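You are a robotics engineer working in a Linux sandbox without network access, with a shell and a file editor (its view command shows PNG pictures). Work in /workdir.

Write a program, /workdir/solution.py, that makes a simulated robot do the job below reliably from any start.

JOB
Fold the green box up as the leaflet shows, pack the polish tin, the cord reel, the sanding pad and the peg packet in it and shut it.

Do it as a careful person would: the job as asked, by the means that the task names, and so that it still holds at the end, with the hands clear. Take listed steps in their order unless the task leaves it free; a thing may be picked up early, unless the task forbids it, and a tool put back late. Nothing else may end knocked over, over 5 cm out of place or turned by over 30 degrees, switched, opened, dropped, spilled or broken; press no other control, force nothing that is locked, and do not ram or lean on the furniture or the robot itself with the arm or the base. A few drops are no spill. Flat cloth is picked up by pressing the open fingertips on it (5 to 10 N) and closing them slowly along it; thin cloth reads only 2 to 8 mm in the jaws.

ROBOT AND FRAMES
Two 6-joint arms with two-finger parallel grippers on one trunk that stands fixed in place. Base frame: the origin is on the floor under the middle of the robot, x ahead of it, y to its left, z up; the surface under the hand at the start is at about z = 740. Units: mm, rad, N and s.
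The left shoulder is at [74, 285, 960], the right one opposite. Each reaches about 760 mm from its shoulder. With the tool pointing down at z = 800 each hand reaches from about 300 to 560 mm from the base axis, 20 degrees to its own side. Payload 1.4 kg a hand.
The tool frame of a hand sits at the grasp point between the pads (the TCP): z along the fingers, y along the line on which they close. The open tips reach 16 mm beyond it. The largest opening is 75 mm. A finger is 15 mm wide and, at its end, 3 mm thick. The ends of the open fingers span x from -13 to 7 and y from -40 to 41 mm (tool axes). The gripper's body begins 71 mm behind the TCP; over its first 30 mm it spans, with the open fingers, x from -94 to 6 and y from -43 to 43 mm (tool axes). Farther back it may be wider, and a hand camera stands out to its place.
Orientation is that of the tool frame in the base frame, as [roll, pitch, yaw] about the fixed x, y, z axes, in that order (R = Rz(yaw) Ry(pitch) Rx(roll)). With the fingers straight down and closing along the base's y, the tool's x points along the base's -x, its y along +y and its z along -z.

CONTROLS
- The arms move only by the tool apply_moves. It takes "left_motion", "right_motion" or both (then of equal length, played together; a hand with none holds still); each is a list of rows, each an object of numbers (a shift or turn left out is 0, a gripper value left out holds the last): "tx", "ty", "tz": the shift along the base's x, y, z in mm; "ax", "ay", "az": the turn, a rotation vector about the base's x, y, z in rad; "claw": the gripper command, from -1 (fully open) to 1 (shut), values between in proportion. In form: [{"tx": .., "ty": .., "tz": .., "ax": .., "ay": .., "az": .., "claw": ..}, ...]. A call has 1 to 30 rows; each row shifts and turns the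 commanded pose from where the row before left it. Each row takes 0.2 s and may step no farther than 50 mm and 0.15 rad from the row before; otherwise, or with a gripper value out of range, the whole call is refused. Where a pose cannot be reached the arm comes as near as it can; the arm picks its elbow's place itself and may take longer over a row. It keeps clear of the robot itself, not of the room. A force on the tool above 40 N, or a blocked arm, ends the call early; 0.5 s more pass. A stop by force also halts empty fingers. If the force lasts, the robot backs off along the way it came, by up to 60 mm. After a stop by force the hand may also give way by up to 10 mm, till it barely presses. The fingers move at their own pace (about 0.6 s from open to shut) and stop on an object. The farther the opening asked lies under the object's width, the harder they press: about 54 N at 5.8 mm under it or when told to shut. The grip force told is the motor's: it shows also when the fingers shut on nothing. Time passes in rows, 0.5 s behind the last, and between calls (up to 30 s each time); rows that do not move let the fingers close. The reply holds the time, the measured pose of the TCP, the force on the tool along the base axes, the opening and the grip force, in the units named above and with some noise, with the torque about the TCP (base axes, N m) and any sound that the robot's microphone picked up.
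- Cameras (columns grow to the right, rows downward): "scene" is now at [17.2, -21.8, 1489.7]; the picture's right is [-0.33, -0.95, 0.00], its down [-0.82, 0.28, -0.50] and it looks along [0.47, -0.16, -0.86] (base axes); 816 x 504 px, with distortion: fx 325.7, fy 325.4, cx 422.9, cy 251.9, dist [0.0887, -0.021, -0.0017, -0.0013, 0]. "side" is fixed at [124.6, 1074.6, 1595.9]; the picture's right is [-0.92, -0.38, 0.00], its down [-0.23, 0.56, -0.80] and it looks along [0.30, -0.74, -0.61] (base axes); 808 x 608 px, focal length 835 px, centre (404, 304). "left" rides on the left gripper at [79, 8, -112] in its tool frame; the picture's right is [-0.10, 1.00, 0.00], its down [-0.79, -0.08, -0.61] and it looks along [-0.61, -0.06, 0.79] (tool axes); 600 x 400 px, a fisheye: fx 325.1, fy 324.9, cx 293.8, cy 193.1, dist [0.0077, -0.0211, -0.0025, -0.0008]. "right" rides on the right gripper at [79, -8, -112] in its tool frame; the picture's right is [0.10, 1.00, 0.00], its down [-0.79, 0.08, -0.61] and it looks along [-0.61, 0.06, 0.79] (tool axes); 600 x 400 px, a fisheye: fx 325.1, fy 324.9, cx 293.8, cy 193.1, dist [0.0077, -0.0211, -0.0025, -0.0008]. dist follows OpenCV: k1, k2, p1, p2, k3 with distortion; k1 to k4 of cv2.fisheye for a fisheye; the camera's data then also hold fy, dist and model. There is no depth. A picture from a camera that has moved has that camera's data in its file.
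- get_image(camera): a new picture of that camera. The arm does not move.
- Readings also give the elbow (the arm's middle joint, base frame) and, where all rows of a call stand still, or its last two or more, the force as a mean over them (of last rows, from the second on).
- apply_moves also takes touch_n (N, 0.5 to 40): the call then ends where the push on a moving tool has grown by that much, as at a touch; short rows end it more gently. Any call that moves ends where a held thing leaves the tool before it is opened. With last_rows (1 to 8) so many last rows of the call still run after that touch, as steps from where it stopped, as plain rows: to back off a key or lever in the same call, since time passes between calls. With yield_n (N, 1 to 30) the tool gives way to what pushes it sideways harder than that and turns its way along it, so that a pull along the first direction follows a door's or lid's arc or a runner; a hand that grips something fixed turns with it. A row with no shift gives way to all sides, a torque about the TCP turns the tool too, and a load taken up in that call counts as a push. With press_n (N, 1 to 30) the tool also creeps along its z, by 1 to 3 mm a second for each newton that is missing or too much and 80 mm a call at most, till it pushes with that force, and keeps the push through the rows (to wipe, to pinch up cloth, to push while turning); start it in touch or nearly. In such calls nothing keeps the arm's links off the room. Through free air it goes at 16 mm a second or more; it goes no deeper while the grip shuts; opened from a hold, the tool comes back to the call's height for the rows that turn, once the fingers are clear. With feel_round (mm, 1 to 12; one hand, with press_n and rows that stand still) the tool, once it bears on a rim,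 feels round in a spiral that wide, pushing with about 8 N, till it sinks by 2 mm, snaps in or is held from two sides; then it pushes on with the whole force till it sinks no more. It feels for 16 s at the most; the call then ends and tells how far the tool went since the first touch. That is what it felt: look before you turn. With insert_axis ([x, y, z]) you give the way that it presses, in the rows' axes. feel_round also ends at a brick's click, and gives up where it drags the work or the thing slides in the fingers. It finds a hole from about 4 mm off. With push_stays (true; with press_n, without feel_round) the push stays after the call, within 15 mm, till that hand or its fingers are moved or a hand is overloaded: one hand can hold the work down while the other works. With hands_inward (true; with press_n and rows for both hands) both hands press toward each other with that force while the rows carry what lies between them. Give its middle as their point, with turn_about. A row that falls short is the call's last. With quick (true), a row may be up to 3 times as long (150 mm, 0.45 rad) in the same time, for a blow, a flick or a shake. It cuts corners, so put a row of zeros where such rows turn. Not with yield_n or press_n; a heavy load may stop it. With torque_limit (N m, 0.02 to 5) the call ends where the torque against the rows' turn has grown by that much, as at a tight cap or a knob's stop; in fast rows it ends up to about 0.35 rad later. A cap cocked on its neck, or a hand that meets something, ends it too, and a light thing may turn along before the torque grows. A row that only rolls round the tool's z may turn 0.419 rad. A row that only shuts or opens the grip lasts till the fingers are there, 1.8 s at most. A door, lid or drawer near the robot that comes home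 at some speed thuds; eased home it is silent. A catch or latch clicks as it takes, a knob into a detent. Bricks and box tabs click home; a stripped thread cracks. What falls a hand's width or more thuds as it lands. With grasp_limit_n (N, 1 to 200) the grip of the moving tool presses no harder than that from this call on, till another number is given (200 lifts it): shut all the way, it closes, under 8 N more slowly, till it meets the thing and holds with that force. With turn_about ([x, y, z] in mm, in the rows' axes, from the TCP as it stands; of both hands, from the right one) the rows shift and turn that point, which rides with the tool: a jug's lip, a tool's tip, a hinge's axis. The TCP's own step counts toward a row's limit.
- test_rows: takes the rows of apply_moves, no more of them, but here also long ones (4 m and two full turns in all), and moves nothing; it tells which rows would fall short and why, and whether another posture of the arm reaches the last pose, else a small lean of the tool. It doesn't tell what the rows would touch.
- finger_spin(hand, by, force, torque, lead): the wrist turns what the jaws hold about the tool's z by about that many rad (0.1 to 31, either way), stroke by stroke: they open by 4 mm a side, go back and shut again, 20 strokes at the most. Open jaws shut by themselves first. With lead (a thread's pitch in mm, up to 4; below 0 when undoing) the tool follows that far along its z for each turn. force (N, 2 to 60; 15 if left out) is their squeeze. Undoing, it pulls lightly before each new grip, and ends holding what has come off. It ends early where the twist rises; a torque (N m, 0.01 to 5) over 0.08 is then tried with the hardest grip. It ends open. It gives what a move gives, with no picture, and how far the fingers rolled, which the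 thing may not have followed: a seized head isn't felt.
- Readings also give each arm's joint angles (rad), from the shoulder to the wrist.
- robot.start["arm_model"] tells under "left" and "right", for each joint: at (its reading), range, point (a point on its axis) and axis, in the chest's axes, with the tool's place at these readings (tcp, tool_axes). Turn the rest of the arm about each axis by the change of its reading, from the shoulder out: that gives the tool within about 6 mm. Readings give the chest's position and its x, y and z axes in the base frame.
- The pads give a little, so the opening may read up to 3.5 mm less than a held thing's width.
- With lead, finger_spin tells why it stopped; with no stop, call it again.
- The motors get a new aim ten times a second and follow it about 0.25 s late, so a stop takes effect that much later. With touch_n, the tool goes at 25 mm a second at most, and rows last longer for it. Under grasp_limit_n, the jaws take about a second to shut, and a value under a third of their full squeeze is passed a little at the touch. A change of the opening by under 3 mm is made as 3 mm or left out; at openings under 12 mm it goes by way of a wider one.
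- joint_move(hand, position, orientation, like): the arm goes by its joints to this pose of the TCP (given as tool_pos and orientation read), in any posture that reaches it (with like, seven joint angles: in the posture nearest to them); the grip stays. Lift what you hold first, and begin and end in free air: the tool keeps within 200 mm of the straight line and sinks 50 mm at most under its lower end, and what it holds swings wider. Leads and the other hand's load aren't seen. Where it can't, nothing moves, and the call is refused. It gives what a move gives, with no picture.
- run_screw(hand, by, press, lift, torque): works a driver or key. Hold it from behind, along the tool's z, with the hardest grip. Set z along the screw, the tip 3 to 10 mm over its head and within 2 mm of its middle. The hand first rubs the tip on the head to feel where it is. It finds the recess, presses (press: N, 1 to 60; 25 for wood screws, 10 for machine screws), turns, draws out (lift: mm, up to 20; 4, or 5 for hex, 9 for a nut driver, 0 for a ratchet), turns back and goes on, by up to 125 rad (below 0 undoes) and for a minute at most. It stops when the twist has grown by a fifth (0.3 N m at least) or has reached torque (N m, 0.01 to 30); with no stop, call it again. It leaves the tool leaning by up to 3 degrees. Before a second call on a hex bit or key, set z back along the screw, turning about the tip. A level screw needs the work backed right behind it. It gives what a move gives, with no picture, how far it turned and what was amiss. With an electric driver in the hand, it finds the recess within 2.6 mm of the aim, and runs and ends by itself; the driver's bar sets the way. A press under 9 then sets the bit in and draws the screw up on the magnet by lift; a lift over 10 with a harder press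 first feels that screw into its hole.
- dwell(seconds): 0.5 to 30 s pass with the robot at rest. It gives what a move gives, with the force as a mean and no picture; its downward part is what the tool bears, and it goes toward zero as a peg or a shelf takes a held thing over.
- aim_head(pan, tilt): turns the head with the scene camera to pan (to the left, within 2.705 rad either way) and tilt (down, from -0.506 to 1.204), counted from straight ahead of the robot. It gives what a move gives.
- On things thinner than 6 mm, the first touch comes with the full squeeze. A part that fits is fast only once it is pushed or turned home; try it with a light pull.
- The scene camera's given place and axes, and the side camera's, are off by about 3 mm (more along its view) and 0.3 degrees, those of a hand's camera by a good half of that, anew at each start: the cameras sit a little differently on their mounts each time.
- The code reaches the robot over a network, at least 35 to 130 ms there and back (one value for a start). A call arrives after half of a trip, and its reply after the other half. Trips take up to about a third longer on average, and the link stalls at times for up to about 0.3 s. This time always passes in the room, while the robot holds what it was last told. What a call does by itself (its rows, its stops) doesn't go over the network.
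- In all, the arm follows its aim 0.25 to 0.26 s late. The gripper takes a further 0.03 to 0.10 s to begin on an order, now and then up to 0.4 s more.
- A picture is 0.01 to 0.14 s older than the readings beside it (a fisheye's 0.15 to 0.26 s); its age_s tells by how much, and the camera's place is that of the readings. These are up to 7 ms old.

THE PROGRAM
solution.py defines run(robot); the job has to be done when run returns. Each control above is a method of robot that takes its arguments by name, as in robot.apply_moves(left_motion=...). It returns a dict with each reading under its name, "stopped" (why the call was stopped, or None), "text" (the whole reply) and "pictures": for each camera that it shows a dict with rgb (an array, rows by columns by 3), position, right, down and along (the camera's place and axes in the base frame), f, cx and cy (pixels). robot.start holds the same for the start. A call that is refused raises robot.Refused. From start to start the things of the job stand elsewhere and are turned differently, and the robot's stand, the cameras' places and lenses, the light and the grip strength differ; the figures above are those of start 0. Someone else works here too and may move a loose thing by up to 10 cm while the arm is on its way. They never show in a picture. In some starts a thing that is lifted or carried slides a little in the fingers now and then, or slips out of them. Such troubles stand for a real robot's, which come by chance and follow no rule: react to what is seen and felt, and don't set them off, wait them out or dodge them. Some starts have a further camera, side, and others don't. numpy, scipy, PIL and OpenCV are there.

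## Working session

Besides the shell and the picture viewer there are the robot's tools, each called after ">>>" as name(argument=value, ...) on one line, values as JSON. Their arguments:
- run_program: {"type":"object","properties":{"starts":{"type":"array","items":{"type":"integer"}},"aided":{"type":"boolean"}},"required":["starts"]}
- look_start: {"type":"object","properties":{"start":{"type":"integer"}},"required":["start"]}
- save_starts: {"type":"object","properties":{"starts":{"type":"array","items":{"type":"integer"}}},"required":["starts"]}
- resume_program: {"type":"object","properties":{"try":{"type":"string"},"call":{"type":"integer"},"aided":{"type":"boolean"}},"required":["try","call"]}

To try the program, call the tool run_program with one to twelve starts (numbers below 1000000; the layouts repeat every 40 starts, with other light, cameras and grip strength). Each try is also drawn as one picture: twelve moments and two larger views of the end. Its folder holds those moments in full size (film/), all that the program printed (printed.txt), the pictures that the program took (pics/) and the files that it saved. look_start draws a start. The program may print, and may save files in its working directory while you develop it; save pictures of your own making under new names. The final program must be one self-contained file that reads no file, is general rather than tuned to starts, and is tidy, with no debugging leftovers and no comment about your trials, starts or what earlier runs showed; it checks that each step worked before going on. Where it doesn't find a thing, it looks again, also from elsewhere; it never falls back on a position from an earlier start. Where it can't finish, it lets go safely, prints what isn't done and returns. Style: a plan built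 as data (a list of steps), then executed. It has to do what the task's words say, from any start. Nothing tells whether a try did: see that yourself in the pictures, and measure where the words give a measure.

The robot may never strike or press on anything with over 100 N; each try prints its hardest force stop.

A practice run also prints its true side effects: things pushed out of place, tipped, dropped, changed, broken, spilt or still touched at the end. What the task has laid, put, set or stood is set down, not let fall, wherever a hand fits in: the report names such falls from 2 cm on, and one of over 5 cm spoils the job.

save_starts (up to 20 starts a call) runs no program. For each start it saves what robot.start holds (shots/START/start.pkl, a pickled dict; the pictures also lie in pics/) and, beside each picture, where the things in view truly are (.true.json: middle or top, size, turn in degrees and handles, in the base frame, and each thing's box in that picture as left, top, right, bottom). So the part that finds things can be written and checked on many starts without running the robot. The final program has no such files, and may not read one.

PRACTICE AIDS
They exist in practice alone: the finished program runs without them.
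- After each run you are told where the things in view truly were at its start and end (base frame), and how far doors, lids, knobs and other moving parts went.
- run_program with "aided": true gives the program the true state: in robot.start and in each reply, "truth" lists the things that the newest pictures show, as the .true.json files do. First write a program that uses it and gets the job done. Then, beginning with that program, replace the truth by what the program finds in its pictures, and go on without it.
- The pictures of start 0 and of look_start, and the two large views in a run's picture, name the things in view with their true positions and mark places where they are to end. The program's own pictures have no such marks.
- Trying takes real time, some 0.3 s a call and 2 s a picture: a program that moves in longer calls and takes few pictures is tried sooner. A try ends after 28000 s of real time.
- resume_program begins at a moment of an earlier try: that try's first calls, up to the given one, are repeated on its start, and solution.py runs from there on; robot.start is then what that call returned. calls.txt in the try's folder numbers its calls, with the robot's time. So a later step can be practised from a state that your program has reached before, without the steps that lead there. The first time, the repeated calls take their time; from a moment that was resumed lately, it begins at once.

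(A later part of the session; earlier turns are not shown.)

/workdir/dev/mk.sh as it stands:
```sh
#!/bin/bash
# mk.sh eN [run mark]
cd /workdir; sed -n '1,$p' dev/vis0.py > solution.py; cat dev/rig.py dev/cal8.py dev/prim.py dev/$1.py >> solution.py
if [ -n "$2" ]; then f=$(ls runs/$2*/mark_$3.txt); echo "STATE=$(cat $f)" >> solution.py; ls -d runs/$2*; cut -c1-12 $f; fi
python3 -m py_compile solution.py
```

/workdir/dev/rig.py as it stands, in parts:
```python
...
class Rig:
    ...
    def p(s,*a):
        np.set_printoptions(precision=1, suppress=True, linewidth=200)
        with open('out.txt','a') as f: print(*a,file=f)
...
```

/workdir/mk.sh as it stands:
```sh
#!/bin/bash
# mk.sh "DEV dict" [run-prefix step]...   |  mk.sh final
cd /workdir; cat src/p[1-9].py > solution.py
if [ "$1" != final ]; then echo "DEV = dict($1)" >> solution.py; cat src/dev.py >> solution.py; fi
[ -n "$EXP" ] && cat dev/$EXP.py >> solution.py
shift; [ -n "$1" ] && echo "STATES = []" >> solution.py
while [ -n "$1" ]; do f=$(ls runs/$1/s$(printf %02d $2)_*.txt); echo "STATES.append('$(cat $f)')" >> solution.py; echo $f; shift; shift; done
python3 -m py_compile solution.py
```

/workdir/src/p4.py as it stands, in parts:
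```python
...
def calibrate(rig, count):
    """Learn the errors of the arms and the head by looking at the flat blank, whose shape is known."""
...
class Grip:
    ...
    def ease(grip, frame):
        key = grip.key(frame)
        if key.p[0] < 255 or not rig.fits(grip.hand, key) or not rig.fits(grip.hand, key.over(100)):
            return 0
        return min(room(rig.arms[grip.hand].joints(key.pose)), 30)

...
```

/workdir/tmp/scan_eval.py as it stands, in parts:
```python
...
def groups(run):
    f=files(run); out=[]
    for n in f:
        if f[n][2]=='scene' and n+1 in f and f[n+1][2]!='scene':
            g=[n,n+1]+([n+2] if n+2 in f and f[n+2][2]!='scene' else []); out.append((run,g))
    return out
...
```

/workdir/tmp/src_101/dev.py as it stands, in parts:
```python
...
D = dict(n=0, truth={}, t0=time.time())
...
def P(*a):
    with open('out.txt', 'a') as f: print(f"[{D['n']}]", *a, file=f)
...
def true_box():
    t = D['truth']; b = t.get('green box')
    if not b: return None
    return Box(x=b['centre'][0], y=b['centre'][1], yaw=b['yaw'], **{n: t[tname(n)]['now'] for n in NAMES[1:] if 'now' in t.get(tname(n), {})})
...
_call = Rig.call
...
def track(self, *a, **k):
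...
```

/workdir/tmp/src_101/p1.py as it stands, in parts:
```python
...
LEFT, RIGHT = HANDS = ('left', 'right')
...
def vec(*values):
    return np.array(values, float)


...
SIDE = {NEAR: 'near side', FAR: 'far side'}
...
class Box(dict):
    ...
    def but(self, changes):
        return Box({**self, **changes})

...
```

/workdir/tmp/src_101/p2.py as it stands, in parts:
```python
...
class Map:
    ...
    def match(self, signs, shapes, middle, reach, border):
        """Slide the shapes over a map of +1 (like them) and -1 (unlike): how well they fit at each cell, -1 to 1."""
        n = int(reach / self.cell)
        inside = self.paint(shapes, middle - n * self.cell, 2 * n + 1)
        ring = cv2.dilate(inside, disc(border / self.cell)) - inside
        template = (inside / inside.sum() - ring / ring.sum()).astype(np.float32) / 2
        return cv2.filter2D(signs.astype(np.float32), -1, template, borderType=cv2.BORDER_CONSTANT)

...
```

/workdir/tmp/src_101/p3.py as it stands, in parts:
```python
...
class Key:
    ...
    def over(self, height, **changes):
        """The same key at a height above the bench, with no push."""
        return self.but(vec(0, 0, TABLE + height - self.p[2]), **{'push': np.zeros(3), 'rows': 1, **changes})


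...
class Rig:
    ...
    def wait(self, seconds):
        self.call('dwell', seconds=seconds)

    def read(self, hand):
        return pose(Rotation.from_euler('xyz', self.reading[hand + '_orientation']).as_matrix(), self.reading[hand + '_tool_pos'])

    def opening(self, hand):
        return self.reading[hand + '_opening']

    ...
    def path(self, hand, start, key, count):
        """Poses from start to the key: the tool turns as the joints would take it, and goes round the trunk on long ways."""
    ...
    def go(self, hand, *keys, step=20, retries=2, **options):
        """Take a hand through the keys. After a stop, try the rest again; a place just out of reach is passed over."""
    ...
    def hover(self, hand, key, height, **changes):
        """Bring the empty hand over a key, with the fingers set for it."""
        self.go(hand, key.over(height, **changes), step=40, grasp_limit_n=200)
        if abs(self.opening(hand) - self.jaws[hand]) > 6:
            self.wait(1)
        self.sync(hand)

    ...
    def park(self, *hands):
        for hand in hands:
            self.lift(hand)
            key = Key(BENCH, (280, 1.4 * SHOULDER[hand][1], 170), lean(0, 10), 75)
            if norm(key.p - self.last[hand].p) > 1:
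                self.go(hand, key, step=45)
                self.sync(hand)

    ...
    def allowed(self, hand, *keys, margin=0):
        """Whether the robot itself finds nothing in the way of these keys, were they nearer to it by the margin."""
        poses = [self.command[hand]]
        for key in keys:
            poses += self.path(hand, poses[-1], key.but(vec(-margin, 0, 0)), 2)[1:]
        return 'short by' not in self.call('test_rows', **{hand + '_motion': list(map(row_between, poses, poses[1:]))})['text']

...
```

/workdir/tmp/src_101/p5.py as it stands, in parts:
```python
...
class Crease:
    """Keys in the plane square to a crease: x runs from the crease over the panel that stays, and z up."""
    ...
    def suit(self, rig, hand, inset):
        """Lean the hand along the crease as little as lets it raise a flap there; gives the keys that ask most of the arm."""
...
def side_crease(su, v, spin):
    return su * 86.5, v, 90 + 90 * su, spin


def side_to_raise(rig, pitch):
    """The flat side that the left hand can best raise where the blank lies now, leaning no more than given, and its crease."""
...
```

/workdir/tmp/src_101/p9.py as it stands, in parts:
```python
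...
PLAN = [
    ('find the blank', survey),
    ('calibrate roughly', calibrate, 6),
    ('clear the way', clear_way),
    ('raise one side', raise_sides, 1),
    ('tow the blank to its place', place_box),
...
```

>>> run_program(starts=[152,112,192,153,154], aided=true)

```text
start 152: the program ran to its end; ended at 210 s after 171 calls; force stops 1, the hardest at 40 N; side effects: none; picture: runs/103_start152/film.png
truly, at the start (base frame, mm): green box middle [475.0, 267.0, 741.0], turned -4.0 degrees; polish tin middle [404.0, -123.0, 750.0], turned -72.0 degrees; green box inside top [475.0, 269.0, 743.0], turned -4.0 degrees; cord reel middle [577.0, -147.0, 751.0], turned -13.0 degrees; sanding pad middle [372.0, -14.0, 750.0], turned 94.0 degrees; peg packet middle [295.0, -20.0, 750.0], turned -66.0 degrees; green box left side middle [365.0, 275.0, 741.0], turned to 0.0 degrees (shut 90.0, open 0.0); green box left front ear middle [358.0, 162.0, 741.0], turned to -0.0 degrees (shut 90.0, open 0.0); green box front wall middle [468.0, 157.0, 741.0], turned to -0.0 degrees (shut 90.0, open 0.0); green box left back ear middle [372.0, 385.0, 741.0], turned to 0.0 degrees (shut 90.0, open 0.0); green box wall top middle [466.0, 130.0, 741.0], turned to -0.0 degrees (shut 90.0, open 0.0); green box back wall middle [483.0, 378.0, 741.0], turned to -0.0 degrees (shut 90.0, open 0.0); green box inner wall middle [465.0, 103.0, 741.0], turned to 0.0 degrees (shut 90.0, open 0.0); green box right side middle [586.0, 260.0, 741.0], turned to 0.0 degrees (shut 90.0, open 0.0); green box right front ear middle [578.0, 148.0, 741.0], turned to -0.0 degrees (shut 90.0, open 0.0); green box left lid wing middle [389.0, 493.0, 741.0], turned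 to 0.0 degrees (shut 90.0, open 0.0)
truly, at the end (base frame, mm): green box middle [440.0, 276.0, 741.0], turned -5.0 degrees; polish tin middle [404.0, -123.0, 750.0], turned -72.0 degrees; green box inside top [440.0, 278.0, 743.0], turned -5.0 degrees; cord reel middle [577.0, -147.0, 751.0], turned -13.0 degrees; sanding pad middle [372.0, -14.0, 750.0], turned 94.0 degrees; peg packet middle [295.0, -20.0, 750.0], turned -66.0 degrees; green box left side middle [330.0, 285.0, 742.0], turned to 0.3 degrees (shut 90.0, open 0.0); green box left back ear middle [339.0, 395.0, 742.0], turned to 1.0 degrees (shut 90.0, open 0.0); green box back wall middle [449.0, 386.0, 742.0], turned to 0.0 degrees (shut 90.0, open 0.0); green box left front ear middle [320.0, 173.0, 742.0], turned to 0.4 degrees (shut 90.0, open 0.0); green box left lid wing middle [358.0, 503.0, 742.0], turned to 0.0 degrees (shut 90.0, open 0.0); green box front wall middle [431.0, 166.0, 742.0], turned to 0.2 degrees (shut 90.0, open 0.0); green box lid middle [458.0, 491.0, 742.0], turned to -0.0 degrees (shut 90.0, open 0.0); green box wall top middle [428.0, 138.0, 742.0], turned to -0.0 degrees (shut 90.0, open 0.0); green box right side middle [550.0, 267.0, 742.0], turned to 0.2 degrees (shut 90.0, open 0.0); green box right back ear middle [559.0, 376.0, 742.0], turned to 0.1 degrees (shut 90.0, open 0.0)
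truly, parts that move: green box left side turns from 90 (shut) to 0 (open) degrees: 0 at the start, 0 to 7.9 on the way, 0.3 at the end; green box left front ear turns from 90 (shut) to 0 (open) degrees: -0 at the start, -0 to 0.4 on the way, 0.4 at the end; green box front wall turns from 90 (shut) to 0 (open) degrees: -0 at the start, -0 to 0.4 on the way, 0.2 at the end; green box left back ear turns from 90 (shut) to 0 (open) degrees: 0 at the start, 0 to 1 on the way, 1 at the end; green box wall top turns from 90 (shut) to 0 (open) degrees: -0 at the start, -0 to -0 on the way, -0 at the end; green box back wall turns from 90 (shut) to 0 (open) degrees: -0 at the start, -0 to 0.2 on the way, 0 at the end; green box inner wall turns from 90 (shut) to 0 (open) degrees: 0 at the start, 0 to 0 on the way, 0 at the end; green box right side turns from 90 (shut) to 0 (open) degrees: 0 at the start, 0 to 0.3 on the way, 0.2 at the end

start 112: the program ran to its end; ended at 233 s after 178 calls; force stops 0; side effects: none; picture: runs/103_start112/film.png
truly, at the start (base frame, mm): green box middle [475.0, 267.0, 741.0], turned -4.0 degrees; polish tin middle [404.0, -124.0, 750.0], turned -72.0 degrees; green box inside top [476.0, 269.0, 743.0], turned -4.0 degrees; cord reel middle [577.0, -147.0, 751.0], turned -13.0 degrees; sanding pad middle [372.0, -14.0, 750.0], turned 94.0 degrees; peg packet middle [295.0, -20.0, 750.0], turned -66.0 degrees; green box left front ear middle [358.0, 162.0, 741.0], turned to -0.0 degrees (shut 90.0, open 0.0); green box left side middle [365.0, 274.0, 741.0], turned to 0.0 degrees (shut 90.0, open 0.0); green box inner wall middle [465.0, 103.0, 741.0], turned to 0.0 degrees (shut 90.0, open 0.0);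 green box front wall middle [468.0, 157.0, 741.0], turned to -0.0 degrees (shut 90.0, open 0.0); green box wall top middle [466.0, 129.0, 741.0], turned to -0.0 degrees (shut 90.0, open 0.0); green box left back ear middle [372.0, 384.0, 741.0], turned to 0.0 degrees (shut 90.0, open 0.0); green box back wall middle [483.0, 378.0, 741.0], turned to -0.0 degrees (shut 90.0, open 0.0); green box right front ear middle [578.0, 148.0, 741.0], turned to -0.0 degrees (shut 90.0, open 0.0); green box right side middle [586.0, 260.0, 741.0], turned to 0.0 degrees (shut 90.0, open 0.0); green box left lid wing middle [389.0, 493.0, 741.0], turned to 0.0 degrees (shut 90.0, open 0.0)
truly, at the end (base frame, mm): green box middle [369.0, 283.0, 741.0], turned -8.0 degrees; polish tin middle [404.0, -124.0, 750.0], turned -72.0 degrees; green box inside top [369.0, 285.0, 743.0], turned -8.0 degrees; cord reel middle [577.0, -147.0, 751.0], turned -13.0 degrees; sanding pad middle [372.0, -14.0, 750.0], turned 94.0 degrees; peg packet middle [295.0, -20.0, 750.0], turned -66.0 degrees; green box right side middle [478.0, 268.0, 742.0], turned to 0.0 degrees (shut 90.0, open 0.0); green box right back ear middle [493.0, 377.0, 742.0], turned to 1.2 degrees (shut 90.0, open 0.0); green box back wall middle [384.0, 393.0, 741.0], turned to 0.0 degrees (shut 90.0, open 0.0); green box right front ear middle [462.0, 156.0, 742.0], turned to 0.6 degrees (shut 90.0, open 0.0); green box right lid wing middle [499.0, 486.0, 742.0], turned to 0.1 degrees (shut 90.0, open 0.0); green box front wall middle [353.0, 174.0, 742.0], turned to 0.0 degrees (shut 90.0, open 0.0); green box lid middle [399.0, 497.0, 741.0], turned to -0.0 degrees (shut 90.0, open 0.0); green box wall top middle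 [349.0, 146.0, 742.0], turned to -0.0 degrees (shut 90.0, open 0.0); box leaflet middle [753.0, 271.0, 873.0], turned -82.0 degrees; green box left side middle [259.0, 299.0, 743.0], turned to 3.6 degrees (shut 90.0, open 0.0)
truly, parts that move: green box left front ear turns from 90 (shut) to 0 (open) degrees: -0 at the start, -0 to 0.1 on the way, 0.1 at the end; green box left side turns from 90 (shut) to 0 (open) degrees: 0 at the start, -0.4 to 7.1 on the way, 3.6 at the end; green box inner wall turns from 90 (shut) to 0 (open) degrees: 0 at the start, 0 to 0 on the way, -0 at the end; green box front wall turns from 90 (shut) to 0 (open) degrees: -0 at the start, -0 to 0.5 on the way, 0 at the end; green box wall top turns from 90 (shut) to 0 (open) degrees: -0 at the start, -0 to -0 on the way, -0 at the end; green box left back ear turns from 90 (shut) to 0 (open) degrees: 0 at the start, 0 to 2.1 on the way, 0.8 at the end; green box back wall turns from 90 (shut) to 0 (open) degrees: -0 at the start, -0 to 0.2 on the way, 0 at the end; green box right front ear turns from 90 (shut) to 0 (open) degrees: -0 at the start, -0 to 0.6 on the way, 0.6 at the end

start 192: the program ran to its end; ended at 227 s after 173 calls; force stops 2, the hardest at 40 N; side effects: none; picture: runs/103_start192/film.png
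truly, at the start (base frame, mm): green box middle [475.0, 267.0, 741.0], turned -4.0 degrees; polish tin middle [404.0, -124.0, 750.0], turned -72.0 degrees; green box inside top [476.0, 269.0, 743.0], turned -4.0 degrees; cord reel middle [577.0, -147.0, 751.0], turned -13.0 degrees; sanding pad middle [372.0, -14.0, 750.0], turned 94.0 degrees; peg packet middle [295.0, -20.0, 750.0], turned -66.0 degrees; green box left front ear middle [358.0, 162.0, 741.0], turned to -0.0 degrees (shut 90.0, open 0.0); green box left side middle [365.0, 274.0, 741.0], turned to 0.0 degrees (shut 90.0, open 0.0); green box front wall middle [468.0, 157.0, 741.0], turned to -0.0 degrees (shut 90.0, open 0.0); green box wall top middle [466.0, 129.0, 741.0], turned to -0.0 degrees (shut 90.0, open 0.0); green box inner wall middle [465.0, 103.0, 741.0], turned to 0.0 degrees (shut 90.0, open 0.0); green box left back ear middle [372.0, 384.0, 741.0], turned to 0.0 degrees (shut 90.0, open 0.0); green box back wall middle [483.0, 378.0, 741.0], turned to -0.0 degrees (shut 90.0, open 0.0); green box right front ear middle [578.0, 148.0, 741.0], turned to -0.0 degrees (shut 90.0, open 0.0); green box right side middle [586.0, 260.0, 741.0], turned to 0.0 degrees (shut 90.0, open 0.0); green box left lid wing middle [389.0, 493.0, 741.0], turned to 0.0 degrees (shut 90.0, open 0.0)
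truly, at the end (base frame, mm): green box middle [428.0, 276.0, 741.0], turned -5.0 degrees; polish tin middle [404.0, -124.0, 750.0], turned -72.0 degrees; green box inside top [428.0, 278.0, 743.0], turned -5.0 degrees; cord reel middle [577.0, -147.0, 751.0], turned -13.0 degrees; sanding pad middle [372.0, -14.0, 750.0], turned 94.0 degrees; peg packet middle [295.0, -20.0, 750.0], turned -66.0 degrees; green box left side middle [318.0, 286.0, 742.0], turned to 1.2 degrees (shut 90.0, open 0.0); green box left back ear middle [328.0, 396.0, 742.0], turned to 1.0 degrees (shut 90.0, open 0.0); green box back wall middle [438.0, 387.0, 742.0], turned to 0.1 degrees (shut 90.0, open 0.0); green box left front ear middle [308.0, 174.0, 742.0], turned to 0.4 degrees (shut 90.0, open 0.0); green box left lid wing middle [348.0, 504.0, 742.0], turned to 0.0 degrees (shut 90.0, open 0.0); green box front wall middle [418.0, 166.0, 742.0], turned to 0.2 degrees (shut 90.0, open 0.0); green box lid middle [447.0, 492.0, 742.0], turned to -0.2 degrees (shut 90.0, open 0.0); green box wall top middle [416.0, 139.0, 742.0], turned to -0.0 degrees (shut 90.0, open 0.0); green box right side middle [538.0, 267.0, 742.0], turned to 0.1 degrees (shut 90.0, open 0.0); green box right back ear middle [548.0, 376.0, 742.0], turned to 0.1 degrees (shut 90.0, open 0.0)
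truly, parts that move: green box left front ear turns from 90 (shut) to 0 (open) degrees: -0 at the start, -0 to 0.4 on the way, 0.4 at the end; green box left side turns from 90 (shut) to 0 (open) degrees: 0 at the start, 0 to 8.9 on the way, 1.2 at the end; green box front wall turns from 90 (shut) to 0 (open) degrees: -0 at the start, -0 to 0.4 on the way, 0.2 at the end; green box wall top turns from 90 (shut) to 0 (open) degrees: -0 at the start, -0 to -0 on the way, -0 at the end; green box inner wall turns from 90 (shut) to 0 (open) degrees: 0 at the start, 0 to 0 on the way, 0 at the end; green box left back ear turns from 90 (shut) to 0 (open) degrees: 0 at the start, 0 to 1 on the way, 1 at the end; green box back wall turns from 90 (shut) to 0 (open) degrees: -0 at the start, -0 to 0.2 on the way, 0.1 at the end; green box right front ear turns from 90 (shut) to 0 (open) degrees: -0 at the start, -0 to -0 on the way, -0 at the end

start 153: the program ran to its end; ended at 244 s after 184 calls; force stops 1, the hardest at 40 N; side effects: none; picture: runs/103_start153/film.png
truly, at the start (base frame, mm): green box middle [513.0, 72.0, 741.0], turned 27.0 degrees; polish tin middle [441.0, -151.0, 750.0], turned -88.0 degrees; green box inside top [513.0, 74.0, 743.0], turned 27.0 degrees; cord reel middle [567.0, -348.0, 751.0], turned -76.0 degrees; sanding pad middle [458.0, -376.0, 750.0], turned -150.0 degrees; peg packet middle [648.0, -152.0, 750.0], turned -148.0 degrees; green box left back ear middle [365.0, 121.0, 741.0], turned to 0.0 degrees (shut 90.0, open 0.0); green box left side middle [415.0, 22.0, 741.0], turned to 0.0 degrees (shut 90.0, open 0.0); green box left lid wing middle [325.0, 223.0, 741.0], turned to 0.0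 degrees (shut 90.0, open 0.0); green box back wall middle [464.0, 171.0, 741.0], turned to -0.0 degrees (shut 90.0, open 0.0); green box left front ear middle [466.0, -78.0, 741.0], turned to -0.0 degrees (shut 90.0, open 0.0); green box lid middle [416.0, 265.0, 741.0], turned to 0.0 degrees (shut 90.0, open 0.0); green work shorts middle [552.0, -664.0, 768.0], its own corners (two of the hem, then the upper outer ends) [[609.0, -610.0, 741.0], [590.0, -759.0, 741.0], [544.0, -699.0, 764.0], [487.0, -526.0, 742.0]], the middle of its top edge [555.0, -585.0, 766.0], 22% lying open; green box front wall middle [563.0, -27.0, 741.0], turned to -0.0 degrees (shut 90.0, open 0.0); green box lid flap middle [371.0, 355.0, 741.0], turned to 0.0 degrees (shut 90.0, open 0.0); green box wall top middle [576.0, -51.0, 741.0], turned to -0.0 degrees (shut 90.0, open 0.0)
truly, at the end (base frame, mm): green box middle [443.0, 59.0, 742.0], turned 29.0 degrees; polish tin middle [439.0, -153.0, 750.0], turned -91.0 degrees; green box inside top [442.0, 61.0, 743.0], turned 29.0 degrees; cord reel middle [567.0, -348.0, 751.0], turned -76.0 degrees; sanding pad middle [458.0, -376.0, 750.0], turned -150.0 degrees; peg packet middle [648.0, -152.0, 750.0], turned -148.0 degrees; green box right back ear middle [487.0, 209.0, 742.0], turned to 1.2 degrees (shut 90.0, open 0.0); green box right side middle [540.0, 112.0, 742.0], turned to 0.1 degrees (shut 90.0, open 0.0); green box back wall middle [390.0, 156.0, 742.0], turned to 0.0 degrees (shut 90.0, open 0.0); green box right lid wing middle [426.0, 300.0, 742.0], turned to 0.1 degrees (shut 90.0, open 0.0); green box right front ear middle [594.0, 13.0, 742.0], turned to 0.3 degrees (shut 90.0, open 0.0); green box lid middle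 [339.0, 249.0, 742.0], turned to -0.0 degrees (shut 90.0, open 0.0); green box front wall middle [496.0, -38.0, 742.0], turned to 0.0 degrees (shut 90.0, open 0.0); green box wall top middle [509.0, -62.0, 742.0], turned to -0.1 degrees (shut 90.0, open 0.0); green box left back ear middle [293.0, 103.0, 743.0], turned to 0.4 degrees (shut 90.0, open 0.0); green box left side middle [346.0, 6.0, 743.0], turned to 4.3 degrees (shut 90.0, open 0.0)
truly, parts that move: green box left back ear turns from 90 (shut) to 0 (open) degrees: 0 at the start, 0 to 0.5 on the way, 0.4 at the end; green box left side turns from 90 (shut) to 0 (open) degrees: 0 at the start, 0 to 10.9 on the way, 4.3 at the end; green box left lid wing turns from 90 (shut) to 0 (open) degrees: 0 at the start, 0 to 0.1 on the way, 0.1 at the end; green box back wall turns from 90 (shut) to 0 (open) degrees: -0 at the start, -0 to 0.3 on the way, 0 at the end; green box left front ear turns from 90 (shut) to 0 (open) degrees: -0 at the start, -0 to 0.3 on the way, 0.3 at the end; green box lid turns from 90 (shut) to 0 (open) degrees: 0 at the start, -0.3 to 0 on the way, -0 at the end; green box front wall turns from 90 (shut) to 0 (open) degrees: -0 at the start, -0 to 0.5 on the way, 0 at the end; green box lid flap turns from 90 (shut) to 0 (open) degrees: 0 at the start, 0 to 0 on the way, 0 at the end

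start 154: the program ran to its end; ended at 111 s after 79 calls; force stops 0; side effects: none; picture: runs/103_start154/film.png
truly, at the start (base frame, mm): green box middle [386.0, 184.0, 741.0], turned -8.0 degrees; polish tin middle [491.0, -195.0, 750.0], turned 94.0 degrees; green box inside top [387.0, 186.0, 743.0], turned -8.0 degrees; cord reel middle [385.0, -249.0, 751.0], turned -43.0 degrees; sanding pad middle [347.0, -160.0, 750.0], turned -99.0 degrees; peg packet middle [562.0, -327.0, 750.0], turned 106.0 degrees; green box left front ear middle [262.0, 88.0, 741.0], turned to -0.0 degrees (shut 90.0, open 0.0); green box front wall middle [371.0, 75.0, 741.0], turned to -0.0 degrees (shut 90.0, open 0.0); green box wall top middle [368.0, 47.0, 741.0], turned to -0.0 degrees (shut 90.0, open 0.0); green box inner wall middle [364.0, 21.0, 741.0], turned to 0.0 degrees (shut 90.0, open 0.0); green box left side middle [277.0, 199.0, 741.0], turned to 0.0 degrees (shut 90.0, open 0.0); green box right front ear middle [481.0, 58.0, 741.0], turned to -0.0 degrees (shut 90.0, open 0.0); green box right side middle [496.0, 169.0, 741.0], turned to 0.0 degrees (shut 90.0, open 0.0); green box left back ear middle [292.0, 309.0, 741.0], turned to 0.0 degrees (shut 90.0, open 0.0); green box back wall middle [401.0, 294.0, 741.0], turned to -0.0 degrees (shut 90.0, open 0.0); green box right back ear middle [511.0, 279.0, 741.0], turned to 0.0 degrees (shut 90.0, open 0.0)
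truly, at the end (base frame, mm): green box middle [379.0, 188.0, 741.0], turned -8.0 degrees; polish tin middle [491.0, -195.0, 750.0], turned 94.0 degrees; green box inside top [379.0, 189.0, 743.0], turned -8.0 degrees; cord reel middle [385.0, -249.0, 751.0], turned -43.0 degrees; sanding pad middle [347.0, -160.0, 750.0], turned -99.0 degrees; peg packet middle [562.0, -327.0, 750.0], turned 106.0 degrees; green box right side middle [489.0, 173.0, 743.0], turned to 2.7 degrees (shut 90.0, open 0.0); green box right back ear middle [503.0, 282.0, 743.0], turned to 0.1 degrees (shut 90.0, open 0.0); green box back wall middle [394.0, 298.0, 741.0], turned to 0.0 degrees (shut 90.0, open 0.0); green box right front ear middle [473.0, 61.0, 743.0], turned to -0.0 degrees (shut 90.0, open 0.0); green box right lid wing middle [508.0, 392.0, 742.0], turned to 0.0 degrees (shut 90.0, open 0.0); green box front wall middle [364.0, 78.0, 742.0], turned to 0.1 degrees (shut 90.0, open 0.0); box leaflet middle [693.0, 112.0, 873.0], turned -75.0 degrees; green box lid middle [408.0, 402.0, 741.0], turned to -0.0 degrees (shut 90.0, open 0.0); green box wall top middle [360.0, 51.0, 742.0], turned to -0.0 degrees (shut 90.0, open 0.0); green box left side middle [270.0, 203.0, 746.0], turned to 9.9 degrees (shut 90.0, open 0.0)
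truly, parts that move: green box left front ear turns from 90 (shut) to 0 (open) degrees: -0 at the start, -0 to -0 on the way, -0 at the end; green box front wall turns from 90 (shut) to 0 (open) degrees: -0 at the start, -0 to 0.2 on the way, 0.1 at the end; green box wall top turns from 90 (shut) to 0 (open) degrees: -0 at the start, -0 to -0 on the way, -0 at the end; green box inner wall turns from 90 (shut) to 0 (open) degrees: 0 at the start, 0 to 0 on the way, 0 at the end; green box left side turns from 90 (shut) to 0 (open) degrees: 0 at the start, 0 to 9.9 on the way, 9.9 at the end; green box right front ear turns from 90 (shut) to 0 (open) degrees: -0 at the start, -0 to -0 on the way, -0 at the end; green box right side turns from 90 (shut) to 0 (open) degrees: 0 at the start, 0 to 2.7 on the way, 2.7 at the end; green box left back ear turns from 90 (shut) to 0 (open) degrees: 0 at the start, 0 to 0.1 on the way, 0.1 at the end
```

```bash
cd /workdir; for s in 152 112 192 153 154; do echo == $s; grep -E "EXP|choice|skip|CRASH|Error|TROUBLE|TEXT" runs/103_start$s/out.txt | cut -c1-170; done
```

```text
== 152
[50]   choice -1 (-86.5, 40, 0, -90)
[59]   EXP -1 pitch 5 p -2.8 0 16 0 : 38/0.1 F0.1 set 0.1 x 469.0
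[68]   EXP -1 pitch 5 p -2.8 0 16 2 : 41/0.2 F0.1 set 0.3 x 463.0
[78]   EXP -1 pitch 5 p -5 10 16 0 : 55 F4.1 26/0.7 F0.0 set 0.8 x 456.0
[88]   EXP -1 pitch 5 p -8 9 16 0 : 54 F0.1 13/0.1 F0.0 set 0.1 x 455.0
[104]   EXP -1 pitch 5 r -4.5 -4.5 14.6 13 : 55 54 54 54 54 54 54 54 54/1.4 set 1.4 x 455.0
[116]   EXP -1 pitch 5 r -4 1 14.6 13 : 57 56 56 41 19 19/0.4 set 0.6 x 454.0
[126]   EXP -1 pitch 5 p -5 10 16 1 : 53 F10.8 32/0.2 F0.0 set 0.4 x 450.0
[136]   EXP -1 pitch 5 p -8 9 20 2 : 42 F3.0 26/0.0 F0.2 set 0.1 x 450.0
[146]   EXP -1 pitch 5 r -7 -4 12 13 : 45 44 18 18/-0.0 set -0.0 x 449.0
[157]   EXP -1 pitch 5 r -4 -3 14.6 21 : 56 56 43 16 16/0.0 set 0.0 x 441.0
[165]   EXP -1 pitch 5 r -4 3 16 8 : 21 21/0.3 set 0.3 x 440.0
[168]   TEXT stopped in row 6 (left hand): the force on the tool passed its limit at 40 N (the readings are from after the stop)
[171]   EXP -1 pitch 5 p -11 9 16 0 : STOP set 0.3 x 440.0
== 112
[50]   choice -1 (-86.5, 40, 0, -90)
[59]   EXP -1 pitch 5 p -2.8 0 16 0 : 42/0.1 F0.1 set 0.1 x 474.0
[68]   EXP -1 pitch 5 p -2.8 0 16 2 : 46/0.1 F0.0 set 0.1 x 471.0
[78]   EXP -1 pitch 5 p -5 10 16 0 : 55 F2.6 27/0.1 F0.0 set 0.1 x 469.0
[88]   EXP -1 pitch 5 p -8 9 16 0 : 51 F0.0 0/0.0 F31.7 set 0.0 x 468.0
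[104]   EXP -1 pitch 5 r -4.5 -4.5 14.6 13 : 56 56 56 56 56 56 56 56 56/0.1 set 0.2 x 470.0
[114]   EXP -1 pitch 5 r -4 1 14.6 13 : 60 60 37 37/0.2 set 0.2 x 467.0
[124]   EXP -1 pitch 5 p -5 10 16 1 : 58 F9.5 0/3.6 F4.3 set 3.6 x 459.0
[134]   EXP 1 pitch 5 p -8 9 20 2 : 44 F5.5 0/0.1 F12.9 set 0.2 x 417.0
[143]   EXP 1 pitch 5 r -7 -4 12 13 : 42 26 26/-0.0 set 0.0 x 401.0
[159]   EXP 1 pitch 5 r -4 -3 14.6 21 : 56 56 54 54 54 53 52 52 51/4.9 set 1.0 x 395.0
[168]   EXP 1 pitch 5 r -4 3 16 8 : 42 18 18/1.4 set 1.3 x 388.0
[178]   EXP 1 pitch 5 p -11 9 16 0 : 50 F0.1 0/0.0 F0.1 set 0.0 x 369.0
== 192
[50]   choice -1 (-86.5, 40, 0, -90)
[59]   EXP -1 pitch 5 p -2.8 0 16 0 : 26/0.1 F0.1 set 0.1 x 468.0
[68]   EXP -1 pitch 5 p -2.8 0 16 2 : 40/0.2 F0.0 set 0.2 x 460.0
[78]   EXP -1 pitch 5 p -5 10 16 0 : 56 F9.1 25/0.1 F0.0 set 0.2 x 453.0
[88]   EXP -1 pitch 5 p -8 9 16 0 : 54 F0.0 0/0.0 F40.3 set 0.0 x 450.0
[104]   EXP -1 pitch 5 r -4.5 -4.5 14.6 13 : 54 54 54 54 54 54 54 54 54/0.1 set 0.3 x 450.0
[114]   EXP -1 pitch 5 r -4 1 14.6 13 : 59 42 20 20/0.1 set 0.2 x 449.0
[124]   EXP -1 pitch 5 p -5 10 16 1 : 56 F13.6 35/0.1 F0.0 set 0.2 x 443.0
[127]   TEXT stopped in row 6 (left hand): the force on the tool passed its limit at 40 N (the readings are from after the stop)
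[130]   EXP -1 pitch 5 p -8 9 20 2 : STOP set 0.2 x 443.0
[146]   EXP -1 pitch 5 r -7 -4 12 13 : 48 48 48 48 48 48 48 48 37/-0.0 set -0.0 x 441.0
[157]   EXP -1 pitch 5 r -4 -3 14.6 21 : 59 58 42 15 15/0.0 set 0.0 x 431.0
[167]   EXP -1 pitch 5 r -4 3 16 8 : 58 58 39 39/1.2 set 1.2 x 428.0
[170]   TEXT stopped in row 10 (left hand): the force on the tool passed its limit at 40 N (the readings are from after the stop)
[173]   EXP -1 pitch 5 p -11 9 16 0 : STOP set 1.2 x 428.0
== 153
[49]   choice -1 (-86.5, 40, 0, -90)
[58]   EXP -1 pitch 5 p -2.8 0 16 0 : 42/0.1 F0.1 set 0.1 x 508.0
[67]   EXP -1 pitch 5 p -2.8 0 16 2 : 47/0.1 F0.1 set 0.1 x 503.0
[77]   EXP -1 pitch 5 p -5 10 16 0 : 62 F6.4 29/0.5 F0.0 set 0.7 x 496.0
[87]   EXP -1 pitch 5 p -8 9 16 0 : 51 F0.1 14/0.1 F0.0 set 0.1 x 495.0
[103]   EXP -1 pitch 5 r -4.5 -4.5 14.6 13 : 63 59 58 57 57 57 56 56 55/2.3 set 2.4 x 497.0
[117]   EXP -1 pitch 5 r -4 1 14.6 13 : 64 64 64 63 63 48 27 27/0.1 set 0.9 x 497.0
[127]   EXP -1 pitch 5 p -5 10 16 1 : 58 F7.1 37/2.4 F0.0 set 2.5 x 492.0
[130]   TEXT stopped in row 6 (left hand): the force on the tool passed its limit at 40 N (the readings are from after the stop)
[133]   EXP -1 pitch 5 p -8 9 20 2 : STOP set 2.5 x 492.0
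[149]   EXP -1 pitch 5 r -7 -4 12 13 : 52 51 51 51 51 51 50 50 50/10.9 set 4.3 x 498.0
[164]   EXP 1 pitch 22 r -4 -3 14.6 21 : 62 62 60 58 58 57 55 2 2/0.4 set 0.3 x 462.0
[174]   EXP 1 pitch 10 r -4 3 16 8 : 64 64 40 40/0.5 set 0.1 x 464.0
[184]   EXP 1 pitch 10 p -11 9 16 0 : 51 F0.0 0/0.1 F43.9 set 0.1 x 443.0
== 154
[51]   choice -1 (-86.5, 40, 0, -90)
[60]   EXP -1 pitch 5 p -2.8 0 16 0 : 46/9.9 F0.1 set 9.9 x 384.0
[69]   EXP 1 pitch 5 p -2.8 0 16 2 : 54/0.1 F0.1 set 0.1 x 385.0
[79]   EXP 1 pitch 5 p -5 10 16 0 : 54 F6.5 28/2.7 F0.1 set 2.7 x 379.0
```

```bash
cd /workdir; cat > tmp/lay.py <<'E'
import glob,re,collections,os
res=collections.defaultdict(list)
for d in sorted(glob.glob('runs/*_start*')):
    n,s=re.match(r'runs/(\d+)_start(\d+)',d).groups(); n=int(n); s=int(s)
    if n<80 or n>101 or not os.path.exists(d+'/out.txt'): continue
    t=open(d+'/out.txt').read()
    steps=[int(x) for x in re.findall(r'=== (\d+) ',t)]
    if not steps or steps[0]>3: continue
    bad=t.count('flap has not come up')
    res[s%40].append(f"{n}:{max(steps)}{'E' if 'END' in t else 'F'}{'/b%d'%bad if bad else ''}")
for l in range(40): print(l,*res[l])
E
python3 tmp/lay.py; grep -n "^HALF\|^STIFFNESS\|^TIP" src/p1.py
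```

```text
0 81:14F 90:0E 91:0E 98:25E/b2
1 81:25E/b1 93:25E/b2 94:2E 96:2E 97:2E
2 82:25E
3 82:13F/b4 86:2E 87:2E 93:25E/b2 94:2E 96:2E 97:2F
4 93:7F/b2 94:2E 95:3F/b2 96:2E 97:2E 98:24F
5 81:3F/b2 82:3F/b4 83:3F 84:3F 85:3F 86:2E 93:25E 94:2E 100:6F/b3 101:25E
6 98:25E/b4
7 82:25E/b2 86:2E
8 98:24F/b5 100:25E
9 93:25E/b2 94:2E 95:3F/b2 96:2E 97:2E
10 82:13F/b4 86:2E 87:2E 93:6F/b6 94:2E 95:2F 96:2E 97:2E
11 98:25E/b2
12 100:25E/b2
13 98:25E/b3
14 100:25E/b1
15 100:21F 101:2F
16 82:24F/b1 86:2E 87:2E 93:4F 94:2E 98:25E/b1
17 100:25E/b2
18 100:25E/b2
19 82:14F 86:2E 87:2E 88:2F 93:25E/b3 94:2E 95:3E 96:2E 97:2E
20 100:25E
21 98:25E/b4
22 100:25E
23 100:25E/b1
24 81:24F 93:2F 98:25E
25 82:14F 93:25E/b1 94:2E 95:3F/b2 96:2E 97:2E 101:25E
26 82:25E
27 82:25E/b3 86:2E 101:25E
28 81:6F 82:3F 93:2F 98:6F/b6 100:7F 101:25E
29 100:25E/b1
30 98:25E/b3
31 101:25E
32 101:3F/b8
33 101:25E
34 101:25E
35 82:15F/b1 86:2E 87:2E 93:3F/b4 94:2E 95:3F/b2 96:2E 97:2E
36 101:25E
37 98:25E/b4
38 101:25E/b2
39 101:25E
107:STIFFNESS = vec(72, 72, 72, 16, 16, 8)
108:TIP = (-3, 0, 16)
183:HALF = 1.4
```

```bash
cd /workdir; cat > dev/exp152.py <<'E'

def peek(rig):
    D['n'] += 1; p = _call(rig, 'get_image', camera='scene')
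    for t in p.get('truth') or []: D['truth'][t['name'].replace('green box ', '')] = t
    return true_box()
def experiment(rig):
    rig.park(RIGHT)
    su, place = side_to_raise(rig, 22)
    v, spin = place[1], place[3]
    hand, wide, sides = LEFT, 75, 0
    S = dict(toe=7, inset=20, load=19)
    def key(roll, opening, press=None, side=0, **more): return crease.key((S['inset'], 3), -roll, opening, push=(side, -(S['load'] if press is None else press)), toe=S['toe'], **more)
    def note(tag=''): t = peek(rig); out.append(f"{tag}{rig.opening(hand):.0f}/{t[SIDE[su]]:.1f}"); return t[SIDE[su]]
    def land(dip=-2.8, **s):
        S.update(dict(toe=7, inset=20, load=19), **s)
        rig.hover(hand, key(dip, wide, 0), 75); low = key(dip, wide, 0, rows=2)
        rig.go(hand, low.over(40), low.over(8), low, key(dip, wide, rows=4), retries=0)
    def prise(top, dip=-2.8, sq=16, side=0, pitch=0, span=66):
        ks = [key(dip, span + 3, None, max(3, side), rows=4, grip=True)]
        if pitch: ks.append(key(dip, span, None, max(3, side), pitch=pitch, rows=5, grip=True))
        ks.append(key(0.5, span, None, max(3, side), pitch=pitch, rows=4, grip=True))
        ks += [key(roll, span - 1 - 0.15 * roll, S['load'] - roll / 9, side, pitch=pitch, rows=2, grip=True) for roll in np.linspace(0.5, top, 2 + int(top / 9))[1:]]
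        rig.go(hand, *ks, ks[-1], grasp_limit_n=sq, retries=0); return note(f'p{top}:')
    def undo(dip=-2.8):
        o = min(wide, rig.opening(hand) + 7)
        rig.go(hand, rig.last[hand].but(grip=False, opening=o, rows=3), key(dip, o, rows=4), retries=0)
    def rock(roll, sq, side, pitch, n=7):
        rig.go(hand, key(roll, 66, None, side, rows=5, grip=True), grasp_limit_n=sq, retries=0)
        for i in range(n):
            s = rig.opening(hand); out.append(f"{s:.0f}")
            if s < 42: break
            rig.go(hand, key(roll, s - 4, None, side, pitch=pitch * (-1) ** (i + 1), rows=4, grip=True), retries=0)
        note('r:')
    def hold(): land(); prise(1.5); rig.wait(6); note('w:'); undo(); note('o:'); prise(25)
    def push8(): land(); prise(25, side=8)
    def pitch25(): land(toe=0); prise(25, pitch=22)
    def pitchB(): land(toe=-4); prise(25, pitch=22, side=5)
    def big(): land(inset=26, load=23); prise(25, sq=20, side=4, span=71)
    def stairs():
        land()
        for top in (1.5, 4, 7, 12):
            if prise(top) < 1: return
            undo(); note('o:')
        prise(25)
    def minirock(): land(toe=0); prise(1.5); undo(-3.5); rock(-3.5, 14, 7, 13)
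    def pushrock(): land(-4.5, toe=0); rock(-4.5, 13, 9, 20)
    V = [hold, push8, pitch25, stairs, big, minirock, pitchB, pushrock]
    k = int(rig.robot.start['pictures']['scene']['f'] * 1000) % len(V); V = V[k:] + V[:k]
    for variant in V:
        crease = Crease(rig.box, *side_crease(su, v, spin)); keys = crease.suit(rig, LEFT, 20); out = []
        if rig.ease(LEFT, *keys) < 2 or not rig.allowed(LEFT, *keys): P('  skip', su, v, spin); return
        try:
            variant()
            rig.go(hand, rig.last[hand].but(grip=False, opening=min(wide, rig.opening(hand) + 12), rows=2), retries=0)
        except Stopped as e: out.append('STOP')
        loose = rig.last[hand].but(grip=False, opening=wide, push=vec(0, 0, -5), rows=3)
        rig.go(hand, loose, loose.over(25, rows=2), key(0, wide, 0).over(100), key(0, wide, 0).over(100, rows=3), grasp_limit_n=200)
        rig.track(hand); t = true_box()
        P('  EXP', su, crease.pitch, variant.__name__, *out, 'set', round(t[SIDE[su]], 1), 'x', t['x'])
        if t[SIDE[su]] > 3:
            su, sides = -su, sides + 1
            if sides == 2: return
def suppress_few(rig):
    with suppress(Trouble): calibrate(rig, 6)
PLAN[1] = ("calibrate", suppress_few)
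PLAN[2] = ('experiment', experiment)
E
EXP=exp152 ./mk.sh "save=0,tries=1,last=2"
```

```text
(no output)
```

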